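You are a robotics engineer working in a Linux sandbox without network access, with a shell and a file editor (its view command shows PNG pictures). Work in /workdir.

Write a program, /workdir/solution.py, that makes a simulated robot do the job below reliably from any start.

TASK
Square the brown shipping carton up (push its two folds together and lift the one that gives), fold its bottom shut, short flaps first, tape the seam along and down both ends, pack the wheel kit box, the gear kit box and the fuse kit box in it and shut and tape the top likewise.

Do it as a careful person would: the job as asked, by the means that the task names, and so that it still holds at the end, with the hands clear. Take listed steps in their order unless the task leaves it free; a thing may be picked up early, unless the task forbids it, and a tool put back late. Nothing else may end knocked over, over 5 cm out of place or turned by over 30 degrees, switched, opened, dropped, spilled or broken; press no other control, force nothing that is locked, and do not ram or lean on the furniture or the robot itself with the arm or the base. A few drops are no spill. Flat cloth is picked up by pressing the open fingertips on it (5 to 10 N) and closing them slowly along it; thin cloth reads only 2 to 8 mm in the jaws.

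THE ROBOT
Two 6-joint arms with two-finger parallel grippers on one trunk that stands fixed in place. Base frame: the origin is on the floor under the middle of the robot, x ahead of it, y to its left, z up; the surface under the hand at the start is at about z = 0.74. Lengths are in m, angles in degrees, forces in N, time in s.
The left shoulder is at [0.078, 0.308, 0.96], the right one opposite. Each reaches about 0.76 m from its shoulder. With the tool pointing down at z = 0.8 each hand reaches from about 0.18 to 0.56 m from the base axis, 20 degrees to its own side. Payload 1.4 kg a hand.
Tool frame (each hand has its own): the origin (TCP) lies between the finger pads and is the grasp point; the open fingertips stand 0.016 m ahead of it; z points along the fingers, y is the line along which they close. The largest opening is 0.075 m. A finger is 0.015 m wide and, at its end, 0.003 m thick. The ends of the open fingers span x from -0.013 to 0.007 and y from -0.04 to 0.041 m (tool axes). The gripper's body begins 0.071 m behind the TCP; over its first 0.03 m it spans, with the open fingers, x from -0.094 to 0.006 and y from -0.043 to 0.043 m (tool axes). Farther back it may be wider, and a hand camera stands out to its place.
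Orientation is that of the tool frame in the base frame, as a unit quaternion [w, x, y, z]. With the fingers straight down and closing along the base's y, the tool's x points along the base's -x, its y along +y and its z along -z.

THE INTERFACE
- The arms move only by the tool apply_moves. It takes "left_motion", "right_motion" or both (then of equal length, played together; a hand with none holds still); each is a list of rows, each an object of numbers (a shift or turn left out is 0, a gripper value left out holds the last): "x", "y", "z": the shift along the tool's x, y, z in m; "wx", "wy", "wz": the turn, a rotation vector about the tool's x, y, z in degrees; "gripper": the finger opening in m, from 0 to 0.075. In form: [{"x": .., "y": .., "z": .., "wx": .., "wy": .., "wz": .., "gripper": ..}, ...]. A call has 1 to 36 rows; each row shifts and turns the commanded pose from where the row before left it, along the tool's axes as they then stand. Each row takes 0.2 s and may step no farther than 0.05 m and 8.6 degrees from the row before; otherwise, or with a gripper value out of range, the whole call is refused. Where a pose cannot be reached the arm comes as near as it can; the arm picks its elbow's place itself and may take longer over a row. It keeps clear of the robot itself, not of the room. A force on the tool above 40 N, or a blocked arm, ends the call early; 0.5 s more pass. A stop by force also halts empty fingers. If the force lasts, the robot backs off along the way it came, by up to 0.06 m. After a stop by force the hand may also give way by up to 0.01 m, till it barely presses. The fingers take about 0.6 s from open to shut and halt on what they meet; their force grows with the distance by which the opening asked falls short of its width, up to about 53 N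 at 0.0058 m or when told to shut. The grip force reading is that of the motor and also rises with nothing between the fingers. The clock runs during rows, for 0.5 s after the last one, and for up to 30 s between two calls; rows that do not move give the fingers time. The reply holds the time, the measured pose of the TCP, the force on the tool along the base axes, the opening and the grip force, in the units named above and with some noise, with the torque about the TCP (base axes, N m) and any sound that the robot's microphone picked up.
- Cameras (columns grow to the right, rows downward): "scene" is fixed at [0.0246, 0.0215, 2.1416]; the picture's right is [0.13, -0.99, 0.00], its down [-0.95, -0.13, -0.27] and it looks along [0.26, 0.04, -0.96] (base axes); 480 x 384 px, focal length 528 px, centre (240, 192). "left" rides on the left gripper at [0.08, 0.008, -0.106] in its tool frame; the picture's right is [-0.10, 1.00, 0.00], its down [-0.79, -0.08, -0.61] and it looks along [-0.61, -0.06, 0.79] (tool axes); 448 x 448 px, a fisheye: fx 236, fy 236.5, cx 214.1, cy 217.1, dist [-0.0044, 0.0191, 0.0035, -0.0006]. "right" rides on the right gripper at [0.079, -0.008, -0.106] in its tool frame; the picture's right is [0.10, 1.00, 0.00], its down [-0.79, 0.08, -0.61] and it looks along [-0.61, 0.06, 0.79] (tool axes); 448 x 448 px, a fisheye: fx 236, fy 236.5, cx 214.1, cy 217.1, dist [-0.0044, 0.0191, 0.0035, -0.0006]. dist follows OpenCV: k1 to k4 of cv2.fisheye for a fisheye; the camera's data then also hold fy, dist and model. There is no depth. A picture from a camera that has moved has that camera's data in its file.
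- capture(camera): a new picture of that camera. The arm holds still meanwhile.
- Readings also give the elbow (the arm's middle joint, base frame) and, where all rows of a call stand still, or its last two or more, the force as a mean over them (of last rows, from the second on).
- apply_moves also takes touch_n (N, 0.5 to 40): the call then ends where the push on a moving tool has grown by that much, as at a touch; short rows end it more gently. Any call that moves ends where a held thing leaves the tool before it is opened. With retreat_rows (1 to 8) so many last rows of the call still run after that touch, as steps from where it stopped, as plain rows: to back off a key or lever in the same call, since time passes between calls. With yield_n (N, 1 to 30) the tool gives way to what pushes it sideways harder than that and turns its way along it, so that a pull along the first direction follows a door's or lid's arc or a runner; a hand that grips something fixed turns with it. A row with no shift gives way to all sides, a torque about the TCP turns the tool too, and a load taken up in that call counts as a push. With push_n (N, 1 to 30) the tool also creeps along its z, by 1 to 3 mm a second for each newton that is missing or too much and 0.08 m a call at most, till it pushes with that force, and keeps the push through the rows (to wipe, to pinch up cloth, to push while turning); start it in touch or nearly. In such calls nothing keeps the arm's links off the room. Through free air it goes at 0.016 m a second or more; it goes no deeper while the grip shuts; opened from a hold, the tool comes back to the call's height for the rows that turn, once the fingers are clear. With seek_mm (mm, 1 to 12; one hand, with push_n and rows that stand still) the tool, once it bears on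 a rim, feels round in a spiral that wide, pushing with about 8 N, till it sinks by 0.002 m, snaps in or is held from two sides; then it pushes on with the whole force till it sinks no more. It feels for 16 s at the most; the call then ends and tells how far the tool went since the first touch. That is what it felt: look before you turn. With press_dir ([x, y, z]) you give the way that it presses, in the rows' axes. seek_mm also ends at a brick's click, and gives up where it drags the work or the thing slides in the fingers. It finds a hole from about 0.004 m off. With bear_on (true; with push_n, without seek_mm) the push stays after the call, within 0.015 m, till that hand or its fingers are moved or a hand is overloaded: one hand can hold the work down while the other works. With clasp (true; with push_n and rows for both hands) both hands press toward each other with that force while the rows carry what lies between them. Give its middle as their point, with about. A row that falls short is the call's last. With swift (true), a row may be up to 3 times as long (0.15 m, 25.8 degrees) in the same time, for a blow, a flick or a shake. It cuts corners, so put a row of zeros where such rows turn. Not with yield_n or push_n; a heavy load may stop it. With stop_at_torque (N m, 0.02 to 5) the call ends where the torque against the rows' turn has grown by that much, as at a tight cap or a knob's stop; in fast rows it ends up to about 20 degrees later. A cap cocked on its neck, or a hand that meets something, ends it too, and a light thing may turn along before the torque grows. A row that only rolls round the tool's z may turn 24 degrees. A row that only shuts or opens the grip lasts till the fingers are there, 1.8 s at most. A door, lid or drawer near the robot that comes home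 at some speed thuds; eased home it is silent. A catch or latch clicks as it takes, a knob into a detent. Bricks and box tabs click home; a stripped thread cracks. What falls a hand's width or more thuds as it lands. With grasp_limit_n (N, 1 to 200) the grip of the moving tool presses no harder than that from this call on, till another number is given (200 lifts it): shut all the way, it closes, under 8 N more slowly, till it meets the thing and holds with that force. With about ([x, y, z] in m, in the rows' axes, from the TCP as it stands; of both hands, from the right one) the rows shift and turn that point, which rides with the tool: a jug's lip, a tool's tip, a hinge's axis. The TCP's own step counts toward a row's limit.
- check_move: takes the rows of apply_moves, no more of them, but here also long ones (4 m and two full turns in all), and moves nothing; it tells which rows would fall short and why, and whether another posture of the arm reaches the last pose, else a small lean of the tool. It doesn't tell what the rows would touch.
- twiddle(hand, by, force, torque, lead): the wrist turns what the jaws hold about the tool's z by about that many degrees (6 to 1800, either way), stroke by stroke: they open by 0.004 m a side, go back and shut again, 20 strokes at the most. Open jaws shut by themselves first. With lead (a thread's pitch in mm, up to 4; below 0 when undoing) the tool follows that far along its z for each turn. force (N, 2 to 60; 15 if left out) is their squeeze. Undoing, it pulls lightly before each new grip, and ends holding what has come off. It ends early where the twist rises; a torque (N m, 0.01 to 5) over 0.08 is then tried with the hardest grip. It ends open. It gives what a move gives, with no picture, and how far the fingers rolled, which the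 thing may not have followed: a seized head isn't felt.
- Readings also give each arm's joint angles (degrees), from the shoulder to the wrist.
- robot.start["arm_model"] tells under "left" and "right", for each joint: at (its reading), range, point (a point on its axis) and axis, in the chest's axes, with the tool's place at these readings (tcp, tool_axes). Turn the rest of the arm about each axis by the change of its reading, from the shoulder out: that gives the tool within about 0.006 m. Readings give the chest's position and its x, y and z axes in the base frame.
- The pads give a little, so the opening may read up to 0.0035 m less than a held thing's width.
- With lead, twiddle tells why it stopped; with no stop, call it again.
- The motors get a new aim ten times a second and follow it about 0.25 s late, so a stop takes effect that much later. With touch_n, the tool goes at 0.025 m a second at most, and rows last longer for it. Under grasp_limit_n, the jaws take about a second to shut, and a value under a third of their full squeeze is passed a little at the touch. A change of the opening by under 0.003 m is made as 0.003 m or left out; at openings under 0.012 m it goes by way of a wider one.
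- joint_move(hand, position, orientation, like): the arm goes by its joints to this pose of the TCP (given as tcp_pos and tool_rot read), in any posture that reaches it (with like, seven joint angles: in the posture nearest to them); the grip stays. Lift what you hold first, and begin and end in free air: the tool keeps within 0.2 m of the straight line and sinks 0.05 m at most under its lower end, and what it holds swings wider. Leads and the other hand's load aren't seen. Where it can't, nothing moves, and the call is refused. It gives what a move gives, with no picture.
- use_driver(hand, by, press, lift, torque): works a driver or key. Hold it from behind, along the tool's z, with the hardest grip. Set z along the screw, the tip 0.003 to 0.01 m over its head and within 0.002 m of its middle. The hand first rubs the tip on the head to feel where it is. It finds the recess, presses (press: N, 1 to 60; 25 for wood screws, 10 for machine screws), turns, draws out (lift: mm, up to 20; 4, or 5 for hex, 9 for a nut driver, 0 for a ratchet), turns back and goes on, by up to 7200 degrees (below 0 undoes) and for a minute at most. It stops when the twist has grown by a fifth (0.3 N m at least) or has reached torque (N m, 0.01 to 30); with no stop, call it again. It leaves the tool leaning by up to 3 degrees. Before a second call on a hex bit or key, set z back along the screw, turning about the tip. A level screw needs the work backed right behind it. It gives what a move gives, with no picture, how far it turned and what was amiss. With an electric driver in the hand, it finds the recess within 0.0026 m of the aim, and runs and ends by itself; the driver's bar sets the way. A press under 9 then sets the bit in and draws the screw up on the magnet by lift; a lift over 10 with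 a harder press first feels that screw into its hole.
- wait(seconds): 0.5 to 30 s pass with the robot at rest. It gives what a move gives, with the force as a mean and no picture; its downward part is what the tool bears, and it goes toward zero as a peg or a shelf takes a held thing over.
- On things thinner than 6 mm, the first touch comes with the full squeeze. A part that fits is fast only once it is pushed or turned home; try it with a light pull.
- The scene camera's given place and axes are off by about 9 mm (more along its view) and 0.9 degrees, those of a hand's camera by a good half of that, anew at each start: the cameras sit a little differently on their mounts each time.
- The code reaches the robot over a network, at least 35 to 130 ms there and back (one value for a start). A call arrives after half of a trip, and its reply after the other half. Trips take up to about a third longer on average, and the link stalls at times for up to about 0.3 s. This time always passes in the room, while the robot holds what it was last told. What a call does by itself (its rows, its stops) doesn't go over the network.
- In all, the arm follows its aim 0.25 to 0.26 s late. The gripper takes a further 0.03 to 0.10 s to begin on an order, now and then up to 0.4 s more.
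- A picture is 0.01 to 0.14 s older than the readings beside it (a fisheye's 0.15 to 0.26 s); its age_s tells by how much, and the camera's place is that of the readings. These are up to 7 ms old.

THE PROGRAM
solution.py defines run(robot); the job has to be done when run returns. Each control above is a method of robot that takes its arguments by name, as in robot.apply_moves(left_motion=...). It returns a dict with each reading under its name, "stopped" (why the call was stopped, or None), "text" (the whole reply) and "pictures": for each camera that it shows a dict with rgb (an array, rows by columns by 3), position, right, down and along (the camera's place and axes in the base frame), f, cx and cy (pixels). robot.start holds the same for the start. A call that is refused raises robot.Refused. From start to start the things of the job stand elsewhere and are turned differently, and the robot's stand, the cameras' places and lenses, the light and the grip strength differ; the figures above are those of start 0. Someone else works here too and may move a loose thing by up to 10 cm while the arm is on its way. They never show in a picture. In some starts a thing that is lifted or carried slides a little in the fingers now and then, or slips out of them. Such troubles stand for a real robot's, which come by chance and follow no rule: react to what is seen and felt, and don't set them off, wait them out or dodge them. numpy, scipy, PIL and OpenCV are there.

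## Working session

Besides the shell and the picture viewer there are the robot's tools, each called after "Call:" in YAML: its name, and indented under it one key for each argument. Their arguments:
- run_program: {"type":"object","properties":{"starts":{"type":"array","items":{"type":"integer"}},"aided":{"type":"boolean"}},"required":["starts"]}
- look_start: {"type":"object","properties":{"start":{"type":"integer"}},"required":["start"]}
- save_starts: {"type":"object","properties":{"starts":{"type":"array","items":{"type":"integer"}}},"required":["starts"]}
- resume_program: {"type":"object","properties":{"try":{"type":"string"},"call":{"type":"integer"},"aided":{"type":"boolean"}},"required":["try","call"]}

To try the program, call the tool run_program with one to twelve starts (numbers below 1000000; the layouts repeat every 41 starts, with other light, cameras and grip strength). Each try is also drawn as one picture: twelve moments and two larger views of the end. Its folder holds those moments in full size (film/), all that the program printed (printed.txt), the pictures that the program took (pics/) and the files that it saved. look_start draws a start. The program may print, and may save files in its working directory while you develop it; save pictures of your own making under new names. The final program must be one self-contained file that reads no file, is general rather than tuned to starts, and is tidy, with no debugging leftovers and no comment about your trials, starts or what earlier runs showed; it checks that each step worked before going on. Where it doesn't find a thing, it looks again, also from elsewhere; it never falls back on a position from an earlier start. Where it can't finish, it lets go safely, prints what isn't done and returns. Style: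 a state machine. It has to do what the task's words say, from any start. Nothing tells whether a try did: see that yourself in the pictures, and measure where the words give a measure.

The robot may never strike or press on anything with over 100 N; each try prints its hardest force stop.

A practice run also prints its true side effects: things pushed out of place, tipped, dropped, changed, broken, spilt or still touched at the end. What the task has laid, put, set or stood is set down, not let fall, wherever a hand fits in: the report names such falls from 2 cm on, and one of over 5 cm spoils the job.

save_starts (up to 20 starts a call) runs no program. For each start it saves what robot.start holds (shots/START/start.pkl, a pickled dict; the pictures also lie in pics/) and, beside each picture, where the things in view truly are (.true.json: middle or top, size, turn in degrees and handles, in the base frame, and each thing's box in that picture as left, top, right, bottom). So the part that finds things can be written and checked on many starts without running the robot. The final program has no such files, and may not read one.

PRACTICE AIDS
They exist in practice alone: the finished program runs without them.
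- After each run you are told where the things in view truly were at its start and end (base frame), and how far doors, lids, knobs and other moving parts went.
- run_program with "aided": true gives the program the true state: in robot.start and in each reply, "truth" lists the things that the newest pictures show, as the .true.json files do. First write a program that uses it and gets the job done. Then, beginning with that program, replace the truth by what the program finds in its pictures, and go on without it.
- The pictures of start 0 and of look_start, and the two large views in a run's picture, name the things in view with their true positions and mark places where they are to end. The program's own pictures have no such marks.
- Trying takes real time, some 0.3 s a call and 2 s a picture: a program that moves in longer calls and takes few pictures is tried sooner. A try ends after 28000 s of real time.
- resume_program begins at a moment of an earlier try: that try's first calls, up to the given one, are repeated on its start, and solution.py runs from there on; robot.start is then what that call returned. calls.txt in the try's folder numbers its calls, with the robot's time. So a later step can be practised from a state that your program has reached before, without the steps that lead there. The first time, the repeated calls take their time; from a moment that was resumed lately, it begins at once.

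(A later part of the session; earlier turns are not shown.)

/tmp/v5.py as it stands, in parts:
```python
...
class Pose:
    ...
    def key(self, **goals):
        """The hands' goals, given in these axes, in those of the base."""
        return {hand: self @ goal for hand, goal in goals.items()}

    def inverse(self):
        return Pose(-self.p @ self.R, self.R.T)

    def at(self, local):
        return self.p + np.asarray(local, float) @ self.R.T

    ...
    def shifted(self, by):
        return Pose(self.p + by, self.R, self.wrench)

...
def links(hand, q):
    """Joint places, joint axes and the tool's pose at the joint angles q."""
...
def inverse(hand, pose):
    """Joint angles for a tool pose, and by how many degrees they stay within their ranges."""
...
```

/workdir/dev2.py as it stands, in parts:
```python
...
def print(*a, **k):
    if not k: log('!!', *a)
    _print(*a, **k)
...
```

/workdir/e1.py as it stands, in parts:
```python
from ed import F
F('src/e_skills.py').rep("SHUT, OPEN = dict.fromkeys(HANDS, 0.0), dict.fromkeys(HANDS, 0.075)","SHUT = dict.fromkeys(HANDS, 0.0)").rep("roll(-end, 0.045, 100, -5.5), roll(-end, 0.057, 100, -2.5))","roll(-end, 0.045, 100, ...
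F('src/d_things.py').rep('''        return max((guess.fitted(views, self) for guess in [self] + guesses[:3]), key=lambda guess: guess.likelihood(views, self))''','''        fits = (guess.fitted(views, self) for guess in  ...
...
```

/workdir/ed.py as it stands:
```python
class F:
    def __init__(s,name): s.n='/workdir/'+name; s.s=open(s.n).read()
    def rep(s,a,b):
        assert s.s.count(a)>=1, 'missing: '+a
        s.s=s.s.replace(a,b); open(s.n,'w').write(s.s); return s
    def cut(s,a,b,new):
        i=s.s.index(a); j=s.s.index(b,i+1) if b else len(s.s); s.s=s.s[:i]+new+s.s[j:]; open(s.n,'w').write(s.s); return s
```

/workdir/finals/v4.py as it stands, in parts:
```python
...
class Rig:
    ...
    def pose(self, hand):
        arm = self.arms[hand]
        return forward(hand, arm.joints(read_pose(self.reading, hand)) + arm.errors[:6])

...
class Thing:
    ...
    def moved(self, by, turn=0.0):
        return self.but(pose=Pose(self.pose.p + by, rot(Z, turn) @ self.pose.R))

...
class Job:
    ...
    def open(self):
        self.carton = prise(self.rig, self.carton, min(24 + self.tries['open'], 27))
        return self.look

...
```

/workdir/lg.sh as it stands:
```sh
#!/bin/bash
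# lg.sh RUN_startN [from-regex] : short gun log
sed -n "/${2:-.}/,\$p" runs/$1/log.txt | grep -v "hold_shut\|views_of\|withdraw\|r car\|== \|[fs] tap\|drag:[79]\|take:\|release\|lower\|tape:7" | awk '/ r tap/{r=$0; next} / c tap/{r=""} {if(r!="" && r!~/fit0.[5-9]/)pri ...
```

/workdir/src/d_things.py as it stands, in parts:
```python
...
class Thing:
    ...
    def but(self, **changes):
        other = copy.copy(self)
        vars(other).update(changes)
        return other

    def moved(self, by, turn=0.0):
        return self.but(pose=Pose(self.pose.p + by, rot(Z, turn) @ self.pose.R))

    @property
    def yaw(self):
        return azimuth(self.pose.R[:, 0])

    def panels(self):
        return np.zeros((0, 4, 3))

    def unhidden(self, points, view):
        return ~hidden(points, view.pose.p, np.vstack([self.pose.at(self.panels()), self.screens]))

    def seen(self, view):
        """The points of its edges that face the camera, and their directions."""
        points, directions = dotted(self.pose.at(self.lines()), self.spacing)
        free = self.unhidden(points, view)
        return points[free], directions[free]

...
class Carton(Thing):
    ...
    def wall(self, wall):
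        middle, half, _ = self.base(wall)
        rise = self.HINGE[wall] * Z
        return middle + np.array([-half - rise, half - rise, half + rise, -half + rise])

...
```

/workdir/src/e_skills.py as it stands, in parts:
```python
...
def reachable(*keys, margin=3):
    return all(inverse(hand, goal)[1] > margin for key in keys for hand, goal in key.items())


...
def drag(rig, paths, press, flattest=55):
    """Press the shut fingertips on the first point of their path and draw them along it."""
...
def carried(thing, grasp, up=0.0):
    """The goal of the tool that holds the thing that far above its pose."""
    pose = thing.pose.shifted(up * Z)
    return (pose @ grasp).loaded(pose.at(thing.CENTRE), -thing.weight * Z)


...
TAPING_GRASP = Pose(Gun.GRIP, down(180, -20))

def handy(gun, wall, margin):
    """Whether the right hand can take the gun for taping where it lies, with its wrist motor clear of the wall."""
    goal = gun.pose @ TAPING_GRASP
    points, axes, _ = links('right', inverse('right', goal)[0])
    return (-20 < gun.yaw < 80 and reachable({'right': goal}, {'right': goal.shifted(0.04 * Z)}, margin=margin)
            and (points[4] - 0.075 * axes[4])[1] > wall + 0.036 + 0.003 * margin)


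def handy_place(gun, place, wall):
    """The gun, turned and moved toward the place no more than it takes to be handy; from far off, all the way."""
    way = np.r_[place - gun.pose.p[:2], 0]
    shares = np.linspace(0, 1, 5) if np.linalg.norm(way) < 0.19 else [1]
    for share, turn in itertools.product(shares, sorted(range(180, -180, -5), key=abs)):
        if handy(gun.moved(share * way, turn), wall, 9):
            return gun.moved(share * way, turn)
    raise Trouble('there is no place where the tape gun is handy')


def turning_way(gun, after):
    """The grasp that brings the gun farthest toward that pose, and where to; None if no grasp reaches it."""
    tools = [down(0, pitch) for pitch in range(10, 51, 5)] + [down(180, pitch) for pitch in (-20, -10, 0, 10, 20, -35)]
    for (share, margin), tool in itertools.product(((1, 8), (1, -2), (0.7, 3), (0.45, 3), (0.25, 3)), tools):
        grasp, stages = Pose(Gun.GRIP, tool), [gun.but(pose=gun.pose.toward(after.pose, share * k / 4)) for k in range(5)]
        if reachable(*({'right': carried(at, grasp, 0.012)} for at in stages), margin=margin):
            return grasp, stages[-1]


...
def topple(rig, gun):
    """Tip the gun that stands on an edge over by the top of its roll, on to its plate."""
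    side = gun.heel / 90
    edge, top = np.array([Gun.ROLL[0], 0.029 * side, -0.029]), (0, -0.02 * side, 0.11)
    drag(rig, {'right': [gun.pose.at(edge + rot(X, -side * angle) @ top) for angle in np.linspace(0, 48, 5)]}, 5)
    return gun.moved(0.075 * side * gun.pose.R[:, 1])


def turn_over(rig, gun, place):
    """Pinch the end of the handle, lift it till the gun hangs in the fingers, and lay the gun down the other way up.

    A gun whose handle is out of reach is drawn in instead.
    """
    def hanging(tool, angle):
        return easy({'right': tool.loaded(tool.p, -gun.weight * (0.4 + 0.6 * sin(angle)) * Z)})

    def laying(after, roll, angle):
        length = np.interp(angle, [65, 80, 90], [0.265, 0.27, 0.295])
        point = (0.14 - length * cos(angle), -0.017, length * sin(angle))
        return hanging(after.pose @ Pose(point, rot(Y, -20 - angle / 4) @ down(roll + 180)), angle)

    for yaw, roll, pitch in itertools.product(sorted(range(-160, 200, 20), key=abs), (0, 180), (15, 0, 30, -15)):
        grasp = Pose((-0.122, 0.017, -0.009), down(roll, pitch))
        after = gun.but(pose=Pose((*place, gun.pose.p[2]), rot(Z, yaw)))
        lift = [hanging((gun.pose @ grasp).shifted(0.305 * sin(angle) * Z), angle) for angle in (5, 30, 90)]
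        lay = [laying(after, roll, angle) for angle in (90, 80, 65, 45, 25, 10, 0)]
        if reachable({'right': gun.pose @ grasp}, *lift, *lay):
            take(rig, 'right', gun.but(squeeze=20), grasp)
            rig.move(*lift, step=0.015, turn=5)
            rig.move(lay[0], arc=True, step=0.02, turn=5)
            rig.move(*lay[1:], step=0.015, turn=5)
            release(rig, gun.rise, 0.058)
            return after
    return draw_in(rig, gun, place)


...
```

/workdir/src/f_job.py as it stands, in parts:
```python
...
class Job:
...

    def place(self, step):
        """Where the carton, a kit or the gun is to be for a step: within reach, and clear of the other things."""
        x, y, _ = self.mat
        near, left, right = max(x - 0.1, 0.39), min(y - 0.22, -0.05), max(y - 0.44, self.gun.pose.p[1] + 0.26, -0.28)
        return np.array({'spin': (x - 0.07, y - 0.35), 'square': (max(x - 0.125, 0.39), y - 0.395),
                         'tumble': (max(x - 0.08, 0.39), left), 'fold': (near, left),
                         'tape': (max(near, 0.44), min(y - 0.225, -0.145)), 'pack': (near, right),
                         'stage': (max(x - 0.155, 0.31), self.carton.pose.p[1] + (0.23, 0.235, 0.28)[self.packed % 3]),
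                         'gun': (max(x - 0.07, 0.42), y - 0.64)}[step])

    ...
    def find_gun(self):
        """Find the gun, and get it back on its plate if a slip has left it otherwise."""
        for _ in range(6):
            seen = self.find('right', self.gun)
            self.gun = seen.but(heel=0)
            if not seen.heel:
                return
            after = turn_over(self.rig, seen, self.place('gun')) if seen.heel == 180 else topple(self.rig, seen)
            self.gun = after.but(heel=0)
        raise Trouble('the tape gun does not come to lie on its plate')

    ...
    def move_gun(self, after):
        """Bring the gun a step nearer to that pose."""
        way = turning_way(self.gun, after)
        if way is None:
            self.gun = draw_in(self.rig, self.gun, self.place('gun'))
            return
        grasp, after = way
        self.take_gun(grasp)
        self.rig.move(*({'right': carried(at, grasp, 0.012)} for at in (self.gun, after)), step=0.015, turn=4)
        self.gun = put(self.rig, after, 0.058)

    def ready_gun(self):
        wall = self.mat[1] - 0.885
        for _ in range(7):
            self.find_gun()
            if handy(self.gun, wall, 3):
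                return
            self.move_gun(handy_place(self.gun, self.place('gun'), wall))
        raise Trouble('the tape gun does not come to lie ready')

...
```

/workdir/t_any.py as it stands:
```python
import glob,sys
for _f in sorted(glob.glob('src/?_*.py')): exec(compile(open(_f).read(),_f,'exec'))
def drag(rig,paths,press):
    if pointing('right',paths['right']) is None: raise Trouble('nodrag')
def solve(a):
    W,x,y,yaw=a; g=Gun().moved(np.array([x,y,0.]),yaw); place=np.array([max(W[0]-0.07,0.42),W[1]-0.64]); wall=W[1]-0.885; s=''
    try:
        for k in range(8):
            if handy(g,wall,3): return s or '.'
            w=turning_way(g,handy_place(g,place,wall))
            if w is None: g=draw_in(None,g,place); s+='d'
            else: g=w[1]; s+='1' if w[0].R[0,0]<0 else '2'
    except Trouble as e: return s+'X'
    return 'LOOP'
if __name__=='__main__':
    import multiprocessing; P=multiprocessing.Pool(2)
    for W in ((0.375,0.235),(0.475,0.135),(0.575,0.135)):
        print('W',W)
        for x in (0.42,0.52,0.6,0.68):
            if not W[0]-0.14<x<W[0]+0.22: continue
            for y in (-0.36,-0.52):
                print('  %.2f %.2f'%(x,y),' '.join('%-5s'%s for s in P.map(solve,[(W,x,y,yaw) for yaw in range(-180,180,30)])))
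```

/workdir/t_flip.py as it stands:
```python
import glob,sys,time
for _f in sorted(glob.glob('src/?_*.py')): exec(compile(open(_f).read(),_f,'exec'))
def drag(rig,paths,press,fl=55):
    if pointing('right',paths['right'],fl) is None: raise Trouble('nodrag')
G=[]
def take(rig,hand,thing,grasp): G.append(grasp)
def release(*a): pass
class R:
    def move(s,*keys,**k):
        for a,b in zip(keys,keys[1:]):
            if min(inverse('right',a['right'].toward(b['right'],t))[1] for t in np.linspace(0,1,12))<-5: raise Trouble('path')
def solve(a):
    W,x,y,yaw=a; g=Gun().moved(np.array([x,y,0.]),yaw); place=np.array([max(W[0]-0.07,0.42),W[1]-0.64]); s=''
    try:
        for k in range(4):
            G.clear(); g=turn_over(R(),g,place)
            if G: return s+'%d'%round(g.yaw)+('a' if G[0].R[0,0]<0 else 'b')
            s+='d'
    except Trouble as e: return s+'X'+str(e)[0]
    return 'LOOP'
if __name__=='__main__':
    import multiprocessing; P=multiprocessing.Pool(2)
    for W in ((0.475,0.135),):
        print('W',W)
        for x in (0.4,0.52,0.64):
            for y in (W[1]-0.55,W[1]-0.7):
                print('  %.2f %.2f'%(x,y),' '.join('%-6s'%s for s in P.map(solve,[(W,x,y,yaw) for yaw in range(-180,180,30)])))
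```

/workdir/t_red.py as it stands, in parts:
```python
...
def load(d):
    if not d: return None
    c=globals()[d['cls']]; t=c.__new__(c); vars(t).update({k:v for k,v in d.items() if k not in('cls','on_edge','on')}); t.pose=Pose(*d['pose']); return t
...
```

```bash
cd /workdir && export OMP_NUM_THREADS=1 && python3 - <<'EOF'
from ed import F
f=F('src/e_skills.py')
f.cut("def handy(gun","def handy_place",'''def roomy(goals, wall, margin):
    """Whether the right hand reaches these goals, with its wrist motor, its camera and its body clear of the wall."""
    def bulges(goal):
        points, axes, _ = links('right', inverse('right', goal)[0])
        return np.vstack([points[4] - 0.075 * axes[4], goal.at([(0.08, 0, -0.106), (-0.08, 0, -0.09)])])

    return all(reachable({'right': goal}, margin=margin) and bulges(goal)[:, 1].min() > wall + 0.036 for goal in goals)


def handy(gun, wall, margin):
    """Whether the right hand can take the gun for taping where it lies."""
    goal = gun.pose @ TAPING_GRASP
    return (-20 < gun.yaw < 80 and roomy([goal], wall + 0.003 * margin, margin)
            and reachable({'right': goal.shifted(0.04 * Z)}, margin=margin))


''')
f.rep("def turning_way(gun, after):","def turning_way(gun, after, wall):").rep("if reachable(*({'right': carried(at, grasp, 0.012)} for at in stages), margin=margin):","if roomy((carried(at, grasp, 0.012) for at in stages), wall, margin):")
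f.rep("def turn_over(rig, gun, place):","def turn_over(rig, gun, place, wall):").rep("if reachable({'right': gun.pose @ grasp}, *lift, *lay):","if roomy([gun.pose @ grasp] + [key['right'] for key in lift + lay], wall, 3):")
f=F('src/f_job.py')
f.rep("turning_way(self.gun, after)","turning_way(self.gun, after, self.wall)").rep("        wall = self.mat[1] - 0.885\n","").rep("handy(self.gun, wall, 3)","handy(self.gun, self.wall, 3)").rep("self.place('gun'), wall))","self.place('gun'), self.wall))")
f.rep("after = turn_over(self.rig, seen, self.place('gun')) if seen.heel == 180 else topple(self.rig, seen)\n            self.gun = after.but(heel=0)",
"if seen.heel == 180:\n                self.gun = turn_over(self.rig, seen, self.place('gun'), self.wall).but(heel=0)\n            else:\n                self.gun = topple(self.rig, seen).but(heel=0)")
f.rep("    def place(self, step):","    @property\n    def wall(self):\n        \"\"\"Where the wall is that the table ends at, on the right.\"\"\"\n        return self.mat[1] - 0.885\n\n    def place(self, step):")
F('t_flip.py').rep("turn_over(R(),g,place)","turn_over(R(),g,place,W[1]-0.885)").rep("for y in (W[1]-0.55,W[1]-0.7):","for y in (W[1]-0.6,W[1]-0.72):")
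F('t_any.py').rep("def drag(rig,paths,press):","def drag(rig,paths,press,fl):").rep("paths['right'])","paths['right'],fl)").rep("handy_place(g,place,wall))","handy_place(g,place,wall),wall)").rep("for y in (-0.36,-0.52):","for y in (W[1]-0.55,W[1]-0.72):").rep("(0.42,0.52,0.6,0.68)","(0.42,0.55,0.68)")
EOF
python3 t_flip.py; python3 t_any.py
```

```text
W (0.475, 0.135)
  0.40 -0.46 0b     0b     0b     0b     -120a  -120a  -120a  0b     0b     0b     0b     0b    
  0.40 -0.58 0b     0b     0b     0b     -120a  -120a  -120a  0b     0b     d0b    d0b    0b    
  0.52 -0.46 d0b    0b     0b     0b     -120a  -120a  -120a  0b     0b     0b     0b     0b    
  0.52 -0.58 d0b    d0b    d0b    0b     -120a  -120a  -120a  0b     0b     d0b    d0b    d0b   
  0.64 -0.46 dd0b   dd0b   d0b    d0b    -120a  -120a  -120a  -120a  d0b    d0b    dd0b   dd0b  
  0.64 -0.58 dd0b   dd0b   d0b    d0b    -120a  -120a  -120a  d0b    d0b    d0b    dd0b   dd0b  
W (0.375, 0.235)
  0.42 -0.32 2     2     2     1     1     1     1     1     .     1     2     2    
  0.42 -0.48 2     21    1     1     1     1     1     1     2     2     2     2    
  0.55 -0.32 2     2     2     1     1     1     1     1     .     1     2     2    
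  0.55 -0.48 2     2     1     1     1     1     1     1     d1    d2    d2    d2   
W (0.475, 0.135)
  0.42 -0.42 2     2     1     1     1     1     1     .     .     2     2     2    
  0.42 -0.58 2     1     1     1     1     1     1     1     2     2     2     2    
  0.55 -0.42 2     2     1     1     1     1     1     1     .     2     2     2    
  0.55 -0.58 d2    d2    d1    1     1     1     1     1     d1    d2    d2    d2   
  0.68 -0.42 dd2   dd2   d1    d1    1     1     1     1     dd1   dd2   dd2   dd2  
  0.68 -0.58 dd2   dd2   d1    d1    1     1     1     d     dd1   dd2   dd2   dd2  
W (0.575, 0.135)
  0.55 -0.42 2     2     1     1     1     1     1     1     .     2     2     2    
  0.55 -0.58 d2    d2    d1    1     1     1     1     1     d1    d2    d2    d2   
  0.68 -0.42 dd2   dd2   d1    d1    1     1     1     1     dd1   dd2   dd2   dd2  
  0.68 -0.58 dd2   dd2   d1    d1    1     1     1     d     dd1   dd2   dd2   dd2  
```

```bash
cd /workdir && export OMP_NUM_THREADS=1 && cat > t_same.py <<'EOF'
"""normal gun poses: v4 and the present sources must decide alike"""
import glob,itertools,numpy as np,multiprocessing
A={}; exec(open('finals/v4.py').read(),A)
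B={}; exec(''.join(open(f).read() for f in sorted(glob.glob('src/?_*.py'))),B)
def go(a):
    wx,wy,dx,dy,yaw=a; place=np.array([max(wx-0.07,0.42),wy-0.64]); wall=wy-0.885; out=[]
    for M in (A,B):
        g=M['Gun']().moved(np.array([wx+dx,wy+dy,0.]),yaw)
        if M['handy'](g,wall,3): out.append('ok'); continue
        af=M['handy_place'](g,place,wall); r=[]
        for a,b in ((g,af),(af,g)):
            w=(M['turning_grasp'](a,b),b) if M is A else M['turning_way'](a,b,wall)
            r.append(None if w is None else (w[0].R[:,2].round(2).tolist(),w[1].pose.p[:2].round(3).tolist(),round(w[1].yaw)))
        out.append(r)
    return a,out
if __name__=='__main__':
    R=multiprocessing.Pool(2).map(go,list(itertools.product((0.375,0.475,0.575),(0.135,0.185,0.235),(0,0.08),(-0.68,-0.74),(-5,10,25))))
    D=[r for r in R if r[1][0]!=r[1][1]]; print(len(R),len(D))
    for a,o in D[:12]: print(a,'\n  ',o[0],'\n  ',o[1])
EOF
python3 t_same.py; python3 - <<'EOF'
import json,glob,numpy as np
W=[]
for f in glob.glob('/workdir/shots/*/pics/000_*.true.json'):
    d=json.load(open(f)); d=d.get('things',d) if isinstance(d,dict) else d
    for t in (d.values() if isinstance(d,dict) else d):
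        if isinstance(t,dict) and t.get('name')=='wheel kit box': W.append(tuple(np.round(t['centre'][:2],3)))
print(sorted(set((float(a),float(b)) for a,b in W)))
EOF
```

```text
[(0.375, 0.235), (0.375, 0.285), (0.425, 0.135), (0.425, 0.185), (0.425, 0.235), (0.425, 0.285), (0.475, 0.085), (0.475, 0.135), (0.475, 0.185), (0.475, 0.235), (0.475, 0.285), (0.525, 0.085), (0.525, 0.135), (0.525, 0.185), (0.525, 0.235), (0.575, 0.135)]Traceback (most recent call last):
  File "/workdir/t_same.py", line 17, in <module>
    R=multiprocessing.Pool(2).map(go,list(itertools.product((0.375,0.475,0.575),(0.135,0.185,0.235),(0,0.08),(-0.68,-0.74),(-5,10,25))))
    return self._map_async(func, iterable, mapstar, chunksize).get()
           ~~~~~~~~~~~~~~~~~~~~~~~~~~~~~~~~~~~~~~~~~~~~~~~~~~~~~~~^^
    raise self._value
multiprocessing.pool.MaybeEncodingError: Error sending result: '[(<Gun object at 0x7f959dfd5040>, [[([0.17, 0.0, -0.98], [0.375, -0.545], 15), ([0.17, 0.0, -0.98], [0.375, -0.545], -5)], [([0.17, 0.0, -0.98], [0.375, -0.545], 15), ([0.17, 0.0, -0.98], [0.375, -0.545], -5)]]), ((0.375, 0.135, 0, -0.68, 10), ['ok', 'ok']), ((0.375, 0.135, 0, -0.68, 25), ['ok', 'ok']), (<Gun object at 0x7f959dfee3f0>, [[([0.17, 0.0, -0.98], [0.397, -0.555], 20), ([0.17, 0.0, -0.98], [0.375, -0.605], -5)], [([0.17, 0.0, -0.98], [0.397, -0.555], 20), ([0.17, 0.0, -0.98], [0.375, -0.605], -5)]]), (<Gun object at 0x7f959dfef5f0>, [[([0.17, 0.0, -0.98], [0.397, -0.555], 20), ([0.17, 0.0, -0.98], [0.375, -0.605], 10)], [([0.17, 0.0, -0.98], [0.397, -0.555], 20), ([0.17, 0.0, -0.98], [0.375, -0.605], 10)]]), (<Gun object at 0x7f959dfeed50>, [[([0.17, 0.0, -0.98], [0.409, -0.53], 25), ([0.17, 0.0, -0.98], [0.375, -0.605], 25)], [([0.17, 0.0, -0.98], [0.397, -0.555], 20), ([0.17, 0.0, -0.98], [0.375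, -0.605], 25)]]), (<Gun object at 0x7f959dfeeb10>, [[([0.17, 0.0, -0.98], [0.455, -0.545], 25), ([0.17, 0.0, -0.98], [0.455, -0.545], -5)], [([0.17, 0.0, -0.98], [0.455, -0.545], 25), ([0.17, 0.0, -0.98], [0.455, -0.545], -5)]]), (<Gun object at 0x7f959dfeef90>, [[([0.17, 0.0, -0.98], [0.455, -0.545], 25), ([0.17, 0.0, -0.98], [0.455, -0.545], 10)], [([0.17, 0.0, -0.98], [0.455, -0.545], 25), ([0.17, 0.0, -0.98], [0.455, -0.545], 10)]]), ((0.375, 0.135, 0.08, -0.68, 25), ['ok', 'ok']), (<Gun object at 0x7f959dfefa70>, [[([0.17, 0.0, -0.98], [0.429, -0.53], 25), ([0.17, 0.0, -0.98], [0.455, -0.605], -5)], [([0.17, 0.0, -0.98], [0.429, -0.53], 25), ([0.17, 0.0, -0.98], [0.455, -0.605], -5)]]), (<Gun object at 0x7f959dfee930>, [[([0.17, 0.0, -0.98], [0.429, -0.53], 25), ([0.17, 0.0, -0.98], [0.455, -0.605], 10)], [([0.17, 0.0, -0.98], [0.429, -0.53], 25), ([0.17, 0.0, -0.98], [0.455, -0.605], 10)]]), (<Gun object at 0x7f959dfef350>, [[([0.17, 0.0, -0.98], [0.429, -0.53], 25), ([0.17, 0.0, -0.98], [0.455, -0.605], 25)], [([0.17, 0.0, -0.98], [0.429, -0.53], 25), ([0.17, 0.0, -0.98], [0.455, -0.605], 25)]]), (<Gun object at 0x7f959dfefe90>, [[([0.17, 0.0, -0.98], [0.375, -0.495], 20), ([0.17, 0.0, -0.98], [0.375, -0.495], -5)], [([0.17, 0.0, -0.98], [0.375, -0.495], 20), ([0.17, 0.0, -0.98], [0.375, -0.495], -5)]]), (<Gun object at 0x7f959dfed610>, [[([0.17, 0.0, -0.98], [0.375, -0.495], 20), ([0.17, 0.0, -0.98], [0.375, -0.495], 10)], [([0.17, 0.0, -0.98], [0.375, -0.495], 20), ([0.17, 0.0, -0.98], [0.375, -0.495], 10)]])]'. Reason: 'PicklingError("Can't pickle <class 'Gun'>: attribute lookup Gun on builtins failed")'
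```

```bash
cd /workdir; ls; ls finals; wc -l src/*.py finals/*.py; cat t_same.py
```

```text
build.sh
camlib.py
check.py
check2.py
cl.py
core.py
cr.py
data.py
dev.py
dev2.py
dry.py
dry2.py
e1.py
ed.py
ends.sh
exp
finals
geo.py
geo2.py
geo3.py
gl.sh
insp.py
insp_076.pkl
insp_077.pkl
insp_all.pkl
insp_lib.py
kin.py
last.sh
lg.sh
lg2.sh
lib.py
lib0.py
lib1.py
mk.sh
mkck.py
mkinsp.py
mkinsp2.py
old
pics
pt
rl.sh
runs
shots
show.py
sm.sh
solution.py
src
start0
starts.py
sum.sh
t_anchor.py
t_any.py
t_ba.py
t_brace.py
t_cal.py
t_cal2.py
t_camerr.py
t_car.py
t_clasp.py
t_design.py
t_edge.py
t_find.py
t_fit.py
t_flip.py
t_gauge.py
t_gun.py
t_gunfit.py
t_hand.py
t_hand2.py
t_hist.py
t_hov.py
t_in.py
t_kit.py
t_lag.py
t_reach.py
t_red.py
t_red2.py
t_red3.py
t_same.py
t_scan.py
t_see.py
t_self.py
t_shift.py
t_stance.py
t_stand.py
t_stand2.py
t_stiff.py
t_strip.py
t_strip2.py
t_strip3.py
t_strip4.py
t_sur.py
t_table.py
t_tape.py
t_tape2.py
t_tape3.py
t_tape4.py
t_tape5.py
t_z.py
tools_view.py
v
vp.sh
zoom.py
v1.py
v2.py
v3.py
v4.py
   177 src/a_arms.py
   159 src/b_rig.py
   128 src/c_calib.py
   437 src/d_things.py
   522 src/e_skills.py
   328 src/f_job.py
  1632 finals/v1.py
  1636 finals/v2.py
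  1637 finals/v3.py
  1640 finals/v4.py
  8296 total
"""normal gun poses: v4 and the present sources must decide alike"""
import glob,itertools,numpy as np,multiprocessing
A={}; exec(open('finals/v4.py').read(),A)
B={}; exec(''.join(open(f).read() for f in sorted(glob.glob('src/?_*.py'))),B)
def go(a):
    wx,wy,dx,dy,yaw=a; place=np.array([max(wx-0.07,0.42),wy-0.64]); wall=wy-0.885; out=[]
    for M in (A,B):
        g=M['Gun']().moved(np.array([wx+dx,wy+dy,0.]),yaw)
        if M['handy'](g,wall,3): out.append('ok'); continue
        af=M['handy_place'](g,place,wall); r=[]
        for a,b in ((g,af),(af,g)):
            w=(M['turning_grasp'](a,b),b) if M is A else M['turning_way'](a,b,wall)
            r.append(None if w is None else (w[0].R[:,2].round(2).tolist(),w[1].pose.p[:2].round(3).tolist(),round(w[1].yaw)))
        out.append(r)
    return a,out
if __name__=='__main__':
    R=multiprocessing.Pool(2).map(go,list(itertools.product((0.375,0.475,0.575),(0.135,0.185,0.235),(0,0.08),(-0.68,-0.74),(-5,10,25))))
    D=[r for r in R if r[1][0]!=r[1][1]]; print(len(R),len(D))
    for a,o in D[:12]: print(a,'\n  ',o[0],'\n  ',o[1])
```

```bash
cd /workdir; export OMP_NUM_THREADS=1; cat src/?_*.py > solution.py; cp solution.py finals/v5.py; python -c "
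exec(open('solution.py').read())"; wc solution.py; awk '{ if (length($0)>140) print FILENAME": "FNR": "length($0) }' solution.py; cat src/a_arms.py src/b_rig.py
```

```text
 1751 10559 86407 solution.py
"""Square a shipping carton up, shut and tape its bottom, pack three kit boxes in it, and shut and tape its top.

The hand cameras calibrate the arms and find the things by their edges. A state machine (Job) looks at the carton
after every step and picks the next one by what it sees, so a step that did not work is done again.
"""
import collections
import contextlib
import copy
import functools
import itertools
import math
import re

import cv2
import numpy as np
from scipy import ndimage
from scipy.spatial.distance import cdist
from scipy.spatial.transform import Rotation

# ---------------------------------------------------------------- geometry

X, Y, Z = np.eye(3)
DOWN = np.diag([-1.0, 1.0, -1.0])


def unit(v):
    v = np.asarray(v, float)
    return v / np.linalg.norm(v, axis=-1, keepdims=True)


def turned(degrees):
    return cv2.Rodrigues(np.radians(np.asarray(degrees, float)))[0]


def rot(axis, degrees):
    return turned(unit(axis) * degrees)


def rotvec(R):
    return np.degrees(Rotation.from_matrix(R).as_rotvec())


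def sin(degrees):
    return math.sin(math.radians(degrees))


def cos(degrees):
    return math.cos(math.radians(degrees))


def heading(degrees):
    return np.array([cos(degrees), sin(degrees), 0.0])


def azimuth(v):
    return math.degrees(math.atan2(v[1], v[0]))


def wrap(degrees, period=360):
    return (degrees + period / 2) % period - period / 2


def down(yaw=0.0, pitch=0.0, side=0.0):
    """Fingers down, then leaning to the left by side and forward by pitch, then turned by yaw."""
    return rot(Z, yaw) @ rot(Y, -pitch) @ rot(X, side) @ DOWN


class Pose:
    """A place and an orientation; as a goal of the tool, also the wrench (about the TCP) that it is to bear there."""

    def __init__(self, p, R, wrench=None):
        self.p, self.R = np.asarray(p, float), R
        self.wrench = np.zeros(6) if wrench is None else wrench

    def __matmul__(self, other):
        return Pose(self.at(other.p), self.R @ other.R, (other.wrench.reshape(2, 3) @ self.R.T).ravel())

    def key(self, **goals):
        """The hands' goals, given in these axes, in those of the base."""
        return {hand: self @ goal for hand, goal in goals.items()}

    def inverse(self):
        return Pose(-self.p @ self.R, self.R.T)

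    def at(self, local):
        return self.p + np.asarray(local, float) @ self.R.T

    def local(self, points):
        return (points - self.p) @ self.R

    def loaded(self, point, force):
        return Pose(self.p, self.R, self.wrench + np.r_[force, np.cross(point - self.p, force)])

    def shifted(self, by):
        return Pose(self.p + by, self.R, self.wrench)

    def free(self):
        return Pose(self.p, self.R)

    def toward(self, other, t):
        return Pose(self.p + t * (other.p - self.p), self.R @ turned(t * rotvec(self.R.T @ other.R)),
                    self.wrench + t * (other.wrench - self.wrench))


class Trouble(Exception):
    """A step did not go as planned."""


# ---------------------------------------------------------------- the arms

HANDS = ('left', 'right')
SIDE = {'left': 1, 'right': -1}
TIP = (0, 0, 0.016)
JOINT_RANGE = np.array([[-148, 148], [-88, 118], [29, 174], [-87.5, 87.5], [3, 177], [-117, 117]])
UPPER_ARM, FOREARM, FOREARM_BEND, WRIST = 0.264, 0.25224, 13.76, 0.0738
HAND = np.array([0.044, 0.0, 0.1667])
HAND_WEIGHT, HAND_CENTRE = 12.0, (-0.035, 0, -0.125)
SOFTNESS = np.degrees(1 / np.array([70.0, 68.0, 65.0, 13.0, 12.0, 10.0]))  # of the motors, degrees per N m
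GIVE = np.array([0.07, 0.07, 0.07, 1.0, 1.0, 1.0])  # behind the motors, unseen in the readings
FRICTION = np.array([0.36, 0.95, 0.95, 1.05, 0.85, 0.82])  # degrees by which a moving joint trails
PLAY = np.array([0.15, 0.05, 0.0, 0.2, 0.26, 0.38])
SAG = np.array([0.0, 0.0, 0.25, 0.0, 0.0, 0.0])


def shoulder(hand):
    return np.array([0.06, 0.3 * SIDE[hand], 0.96])


def links(hand, q):
    """Joint places, joint axes and the tool's pose at the joint angles q."""
    s = -SIDE[hand]
    R = rot(Z, s * q[0])
    across = R[:, 1]
    points = [shoulder(hand), shoulder(hand) + 0.02 * R[:, 0]]
    for angle, bend, length in zip(q[1:4], (0, FOREARM_BEND, 0), (UPPER_ARM, FOREARM, WRIST)):
        R = R @ rot(Y, angle)
        points.append(points[-1] + length * R @ [-sin(bend), 0, cos(bend)])
    tool = R @ rot(X, s * (q[4] - 90)) @ rot(Z, s * q[5])
    axes = [s * Z, across, across, across, s * R[:, 0], s * tool[:, 2]]
    return np.array(points + points[-1:]), np.array(axes), Pose(points[-1] + tool @ HAND, tool)


def forward(hand, q):
    return links(hand, q)[2]


def inverse(hand, pose):
    """Joint angles for a tool pose, and by how many degrees they stay within their ranges."""
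    s = -SIDE[hand]
    w = pose.at(-HAND) - shoulder(hand)
    yaw = azimuth(w)
    pitch, a, b = Rotation.from_matrix(rot(Z, -yaw) @ pose.R).as_euler('YXZ', degrees=True)
    if pitch < -30:
        pitch += 360
    out = math.hypot(w[0], w[1]) - 0.02 - WRIST * sin(pitch)
    up = w[2] - WRIST * cos(pitch)
    span = math.hypot(out, up)
    bend = math.acos(np.clip((span ** 2 - UPPER_ARM ** 2 - FOREARM ** 2) / (2 * UPPER_ARM * FOREARM), -1, 1))
    lift = math.atan2(out, up) - math.atan2(FOREARM * math.sin(bend), UPPER_ARM + FOREARM * math.cos(bend))
    q = np.array([s * yaw, math.degrees(lift), math.degrees(bend) + FOREARM_BEND, 0.0, 90 + s * a, s * b])
    q[3] = pitch - q[1] - q[2]
    margin = min((q - JOINT_RANGE[:, 0]).min(), (JOINT_RANGE[:, 1] - q).min(), (UPPER_ARM + FOREARM - span) * 1000)
    return q, margin


def bending(hand, q, wrench):
    """By how many degrees a load on the tool turns each motor, and how far each joint gives besides."""
    points, axes, tool = links(hand, q)
    load = np.cross(axes, tool.p - points) @ wrench[:3] + axes @ wrench[3:]
    weight = -HAND_WEIGHT * np.cross(axes, tool.at(HAND_CENTRE) - points)[:, 2]
    return SOFTNESS * load, GIVE * (load + weight)


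def touch(point, R, local=TIP, force=(0, 0, 0)):
    """The goal at which the tool's own point `local` lies at `point` and bears `force` there."""
    point = np.asarray(point, float)
    return Pose(point - R @ np.asarray(local, float), R).loaded(point, np.asarray(force, float))


def read_pose(reading, hand):
    w, x, y, z = reading[hand + '_tool_rot']
    return Pose(reading[hand + '_tcp_pos'], Rotation.from_quat([x, y, z, w]).as_matrix())


def picture_pose(picture):
    axes = np.column_stack([picture['right'], picture['down'], picture['along']])
    return Pose(picture['position'], Rotation.from_matrix(axes).as_matrix())


Order = collections.namedtuple('Order', 'sent aim drag goal')


class Arm:
    """Turns goals for the true tool into orders, which lead it by the joints' errors, friction and give."""

    def __init__(self, hand, start):
        self.hand, self.errors, self.opening = hand, np.zeros(12), 0.075
        self.mount = read_pose(start, hand).inverse() @ picture_pose(start['pictures'][hand])
        self.order = None
        self.stand(read_pose(start, hand))

    def stand(self, sent):
        q = inverse(self.hand, sent)[0]
        self.order = Order(sent, q, np.zeros(6), forward(self.hand, q + self.errors[:6]))

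    def joints(self, read):
        """The joint angles behind a reading of the tool, but for the errors of their zeros."""
        q = inverse(self.hand, read)[0]
        return q + bending(self.hand, q, self.order.goal.wrench)[1] - PLAY * self.order.drag

    def orders(self, goals):
        out = [self.order]
        for goal in goals:
            q, margin = inverse(self.hand, goal)
            if margin < -5:
                raise Trouble('the %s hand cannot reach %s' % (self.hand, np.round(goal.p, 2)))
            aim = q - self.errors[:6] - sum(bending(self.hand, q, goal.wrench))
            drag = np.clip(out[-1].drag + (aim - out[-1].aim) / 0.25, -1, 1)
            sent = forward(self.hand, np.clip(aim + (FRICTION + PLAY) * drag - SAG, *JOINT_RANGE.T))
            out.append(Order(sent, aim, drag, goal))
        return out


def steps(a, b, step, turn):
    return max(np.linalg.norm(b.p - a.p) / step, np.linalg.norm(rotvec(a.R.T @ b.R)) / turn)


class Rig:
    """The robot: both arms, their grippers and their cameras."""

    def __init__(self, robot):
        self.robot, self.reading, self.heard, self.held = robot, robot.start, [], None
        self.arms, self.adrift = {hand: Arm(hand, robot.start) for hand in HANDS}, set()

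    def goal(self, hand):
        return self.arms[hand].order.goal

    def pose(self, hand):
        arm = self.arms[hand]
        return forward(hand, arm.joints(read_pose(self.reading, hand)) + arm.errors[:6])

    def width(self, hand):
        return self.reading[hand + '_grip_width']

    def empty(self):
        """Whether the fingers have let go of what they held, or lost it."""
        hand, thing, _ = self.held
        return self.arms[hand].opening > 0 or self.width(hand) < thing.width - 0.008

    def cut(self):
        """Whether the last thing heard of the tape was the blade going through it."""
        return self.heard[-1:] == ['snap']

    def call(self, control, **arguments):
        """A stop leaves both arms' commands where the arms are; one that falls short a little may go on."""
        try:
            self.reading = getattr(self.robot, control)(**arguments)
        except self.robot.Refused as refusal:
            raise Trouble(refusal) from None
        self.heard += re.findall(r'\b(rip|snap)\b', self.reading['text'])
        shortfalls = re.findall(r'short by ([\d.]+) m and ([\d.]+) degrees', self.reading['text'])
        if shortfalls or self.reading['stopped']:
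            self.adrift = set(HANDS)
        if self.reading['stopped']:
            for hand, arm in self.arms.items():
                arm.stand(read_pose(self.reading, hand))
            raise Trouble(self.reading['stopped'])
        if any(float(way) > 0.015 or float(turn) > 6 for way, turn in shortfalls):
            raise Trouble('an arm fell short')

    def path(self, keys, step, turn, arc):
        here = {hand: self.goal(hand) for key in keys for hand in key}
        path = {hand: [] for hand in here}
        for key in keys:
            there = {**here, **key}
            rows = max(max(steps(here[h], there[h], step, turn),
                           np.linalg.norm(there[h].wrench[:3] - here[h].wrench[:3]) / 2, 1) for h in here)
            ends = {h: (inverse(h, here[h])[0], inverse(h, there[h])[0]) for h in here}
            if arc:
                rows = max(rows, *(np.abs(b - a).max() / turn for a, b in ends.values()))
            for t in np.linspace(0, 1, math.ceil(rows) + 1)[1:]:
                for hand, (a, b) in ends.items():
                    pose = here[hand].toward(there[hand], t)
                    on = forward(hand, a + t * (b - a)) if arc and t < 1 else pose
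                    path[hand].append(Pose(on.p, on.R, pose.wrench))
            here = there
        return path

    def move(self, *keys, step=0.025, turn=6.0, arc=False, grip=None, rest=0, **options):
        """Go through the keys ({hand: goal}), straight or (arc) by the joints, and stand for `rest` rows."""
        path = self.path(keys, step, turn, arc)
        plans = {hand: self.arms[hand].orders(goals + goals[-1:] * rest) for hand, goals in path.items()}
        for hand, opening in (grip or {}).items():
            self.arms[hand].opening = opening
        rows = []
        for before, after in itertools.pairwise(zip(*plans.values())):
            parts = math.ceil(max(1, *(steps(a.sent, b.sent, 0.048, 8.3) for a, b in zip(before, after))))
            rows += [[b._replace(sent=a.sent.toward(b.sent, k / parts)) for a, b in zip(before, after)]
                     for k in range(1, parts + 1)]
        size = math.ceil(len(rows) / math.ceil(len(rows) / 36))
        for first in range(0, len(rows), size):
            self.send(dict(zip(plans, zip(*rows[first:first + size]))), options)

    def send(self, orders, options):
        motion = {}
        for hand, column in orders.items():
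            arm, rows = self.arms[hand], []
            for order in column:
                step, arm.order = arm.order.sent.inverse() @ order.sent, order
                numbers = map(float, (*step.p, *rotvec(step.R), arm.opening))
                rows.append(dict(zip(('x', 'y', 'z', 'wx', 'wy', 'wz', 'gripper'), numbers)))
            motion[hand + '_motion'] = rows
        self.call('apply_moves', **motion, **options)

    def regain(self):
        """In free air: send the arms whose commands are in doubt to absolute poses, where the robot finds a way."""
        for hand in sorted(self.adrift):
            sent = self.arms[hand].order.sent
            x, y, z, w = Rotation.from_matrix(sent.R).as_quat().tolist()
            with contextlib.suppress(Trouble):
                self.call('joint_move', hand=hand, position=sent.p.tolist(), orientation=[w, x, y, z])
                self.adrift.remove(hand)

    def grip(self, hand, opening, limit=200):
        self.arms[hand].opening = opening
        self.call('apply_moves', **{hand + '_motion': [{'gripper': opening}]}, grasp_limit_n=limit)
        return self.width(hand)

    def wait(self, seconds):
        self.call('wait', seconds=seconds)

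    def view(self, hand):
        arm, picture = self.arms[hand], self.robot.capture(camera=hand)['pictures'][hand]
        view = View(picture, hand, arm.joints(picture_pose(picture) @ arm.mount.inverse()))
        view.pose = camera_pose(hand, view.q, arm.mount, arm.errors)
        return view
```

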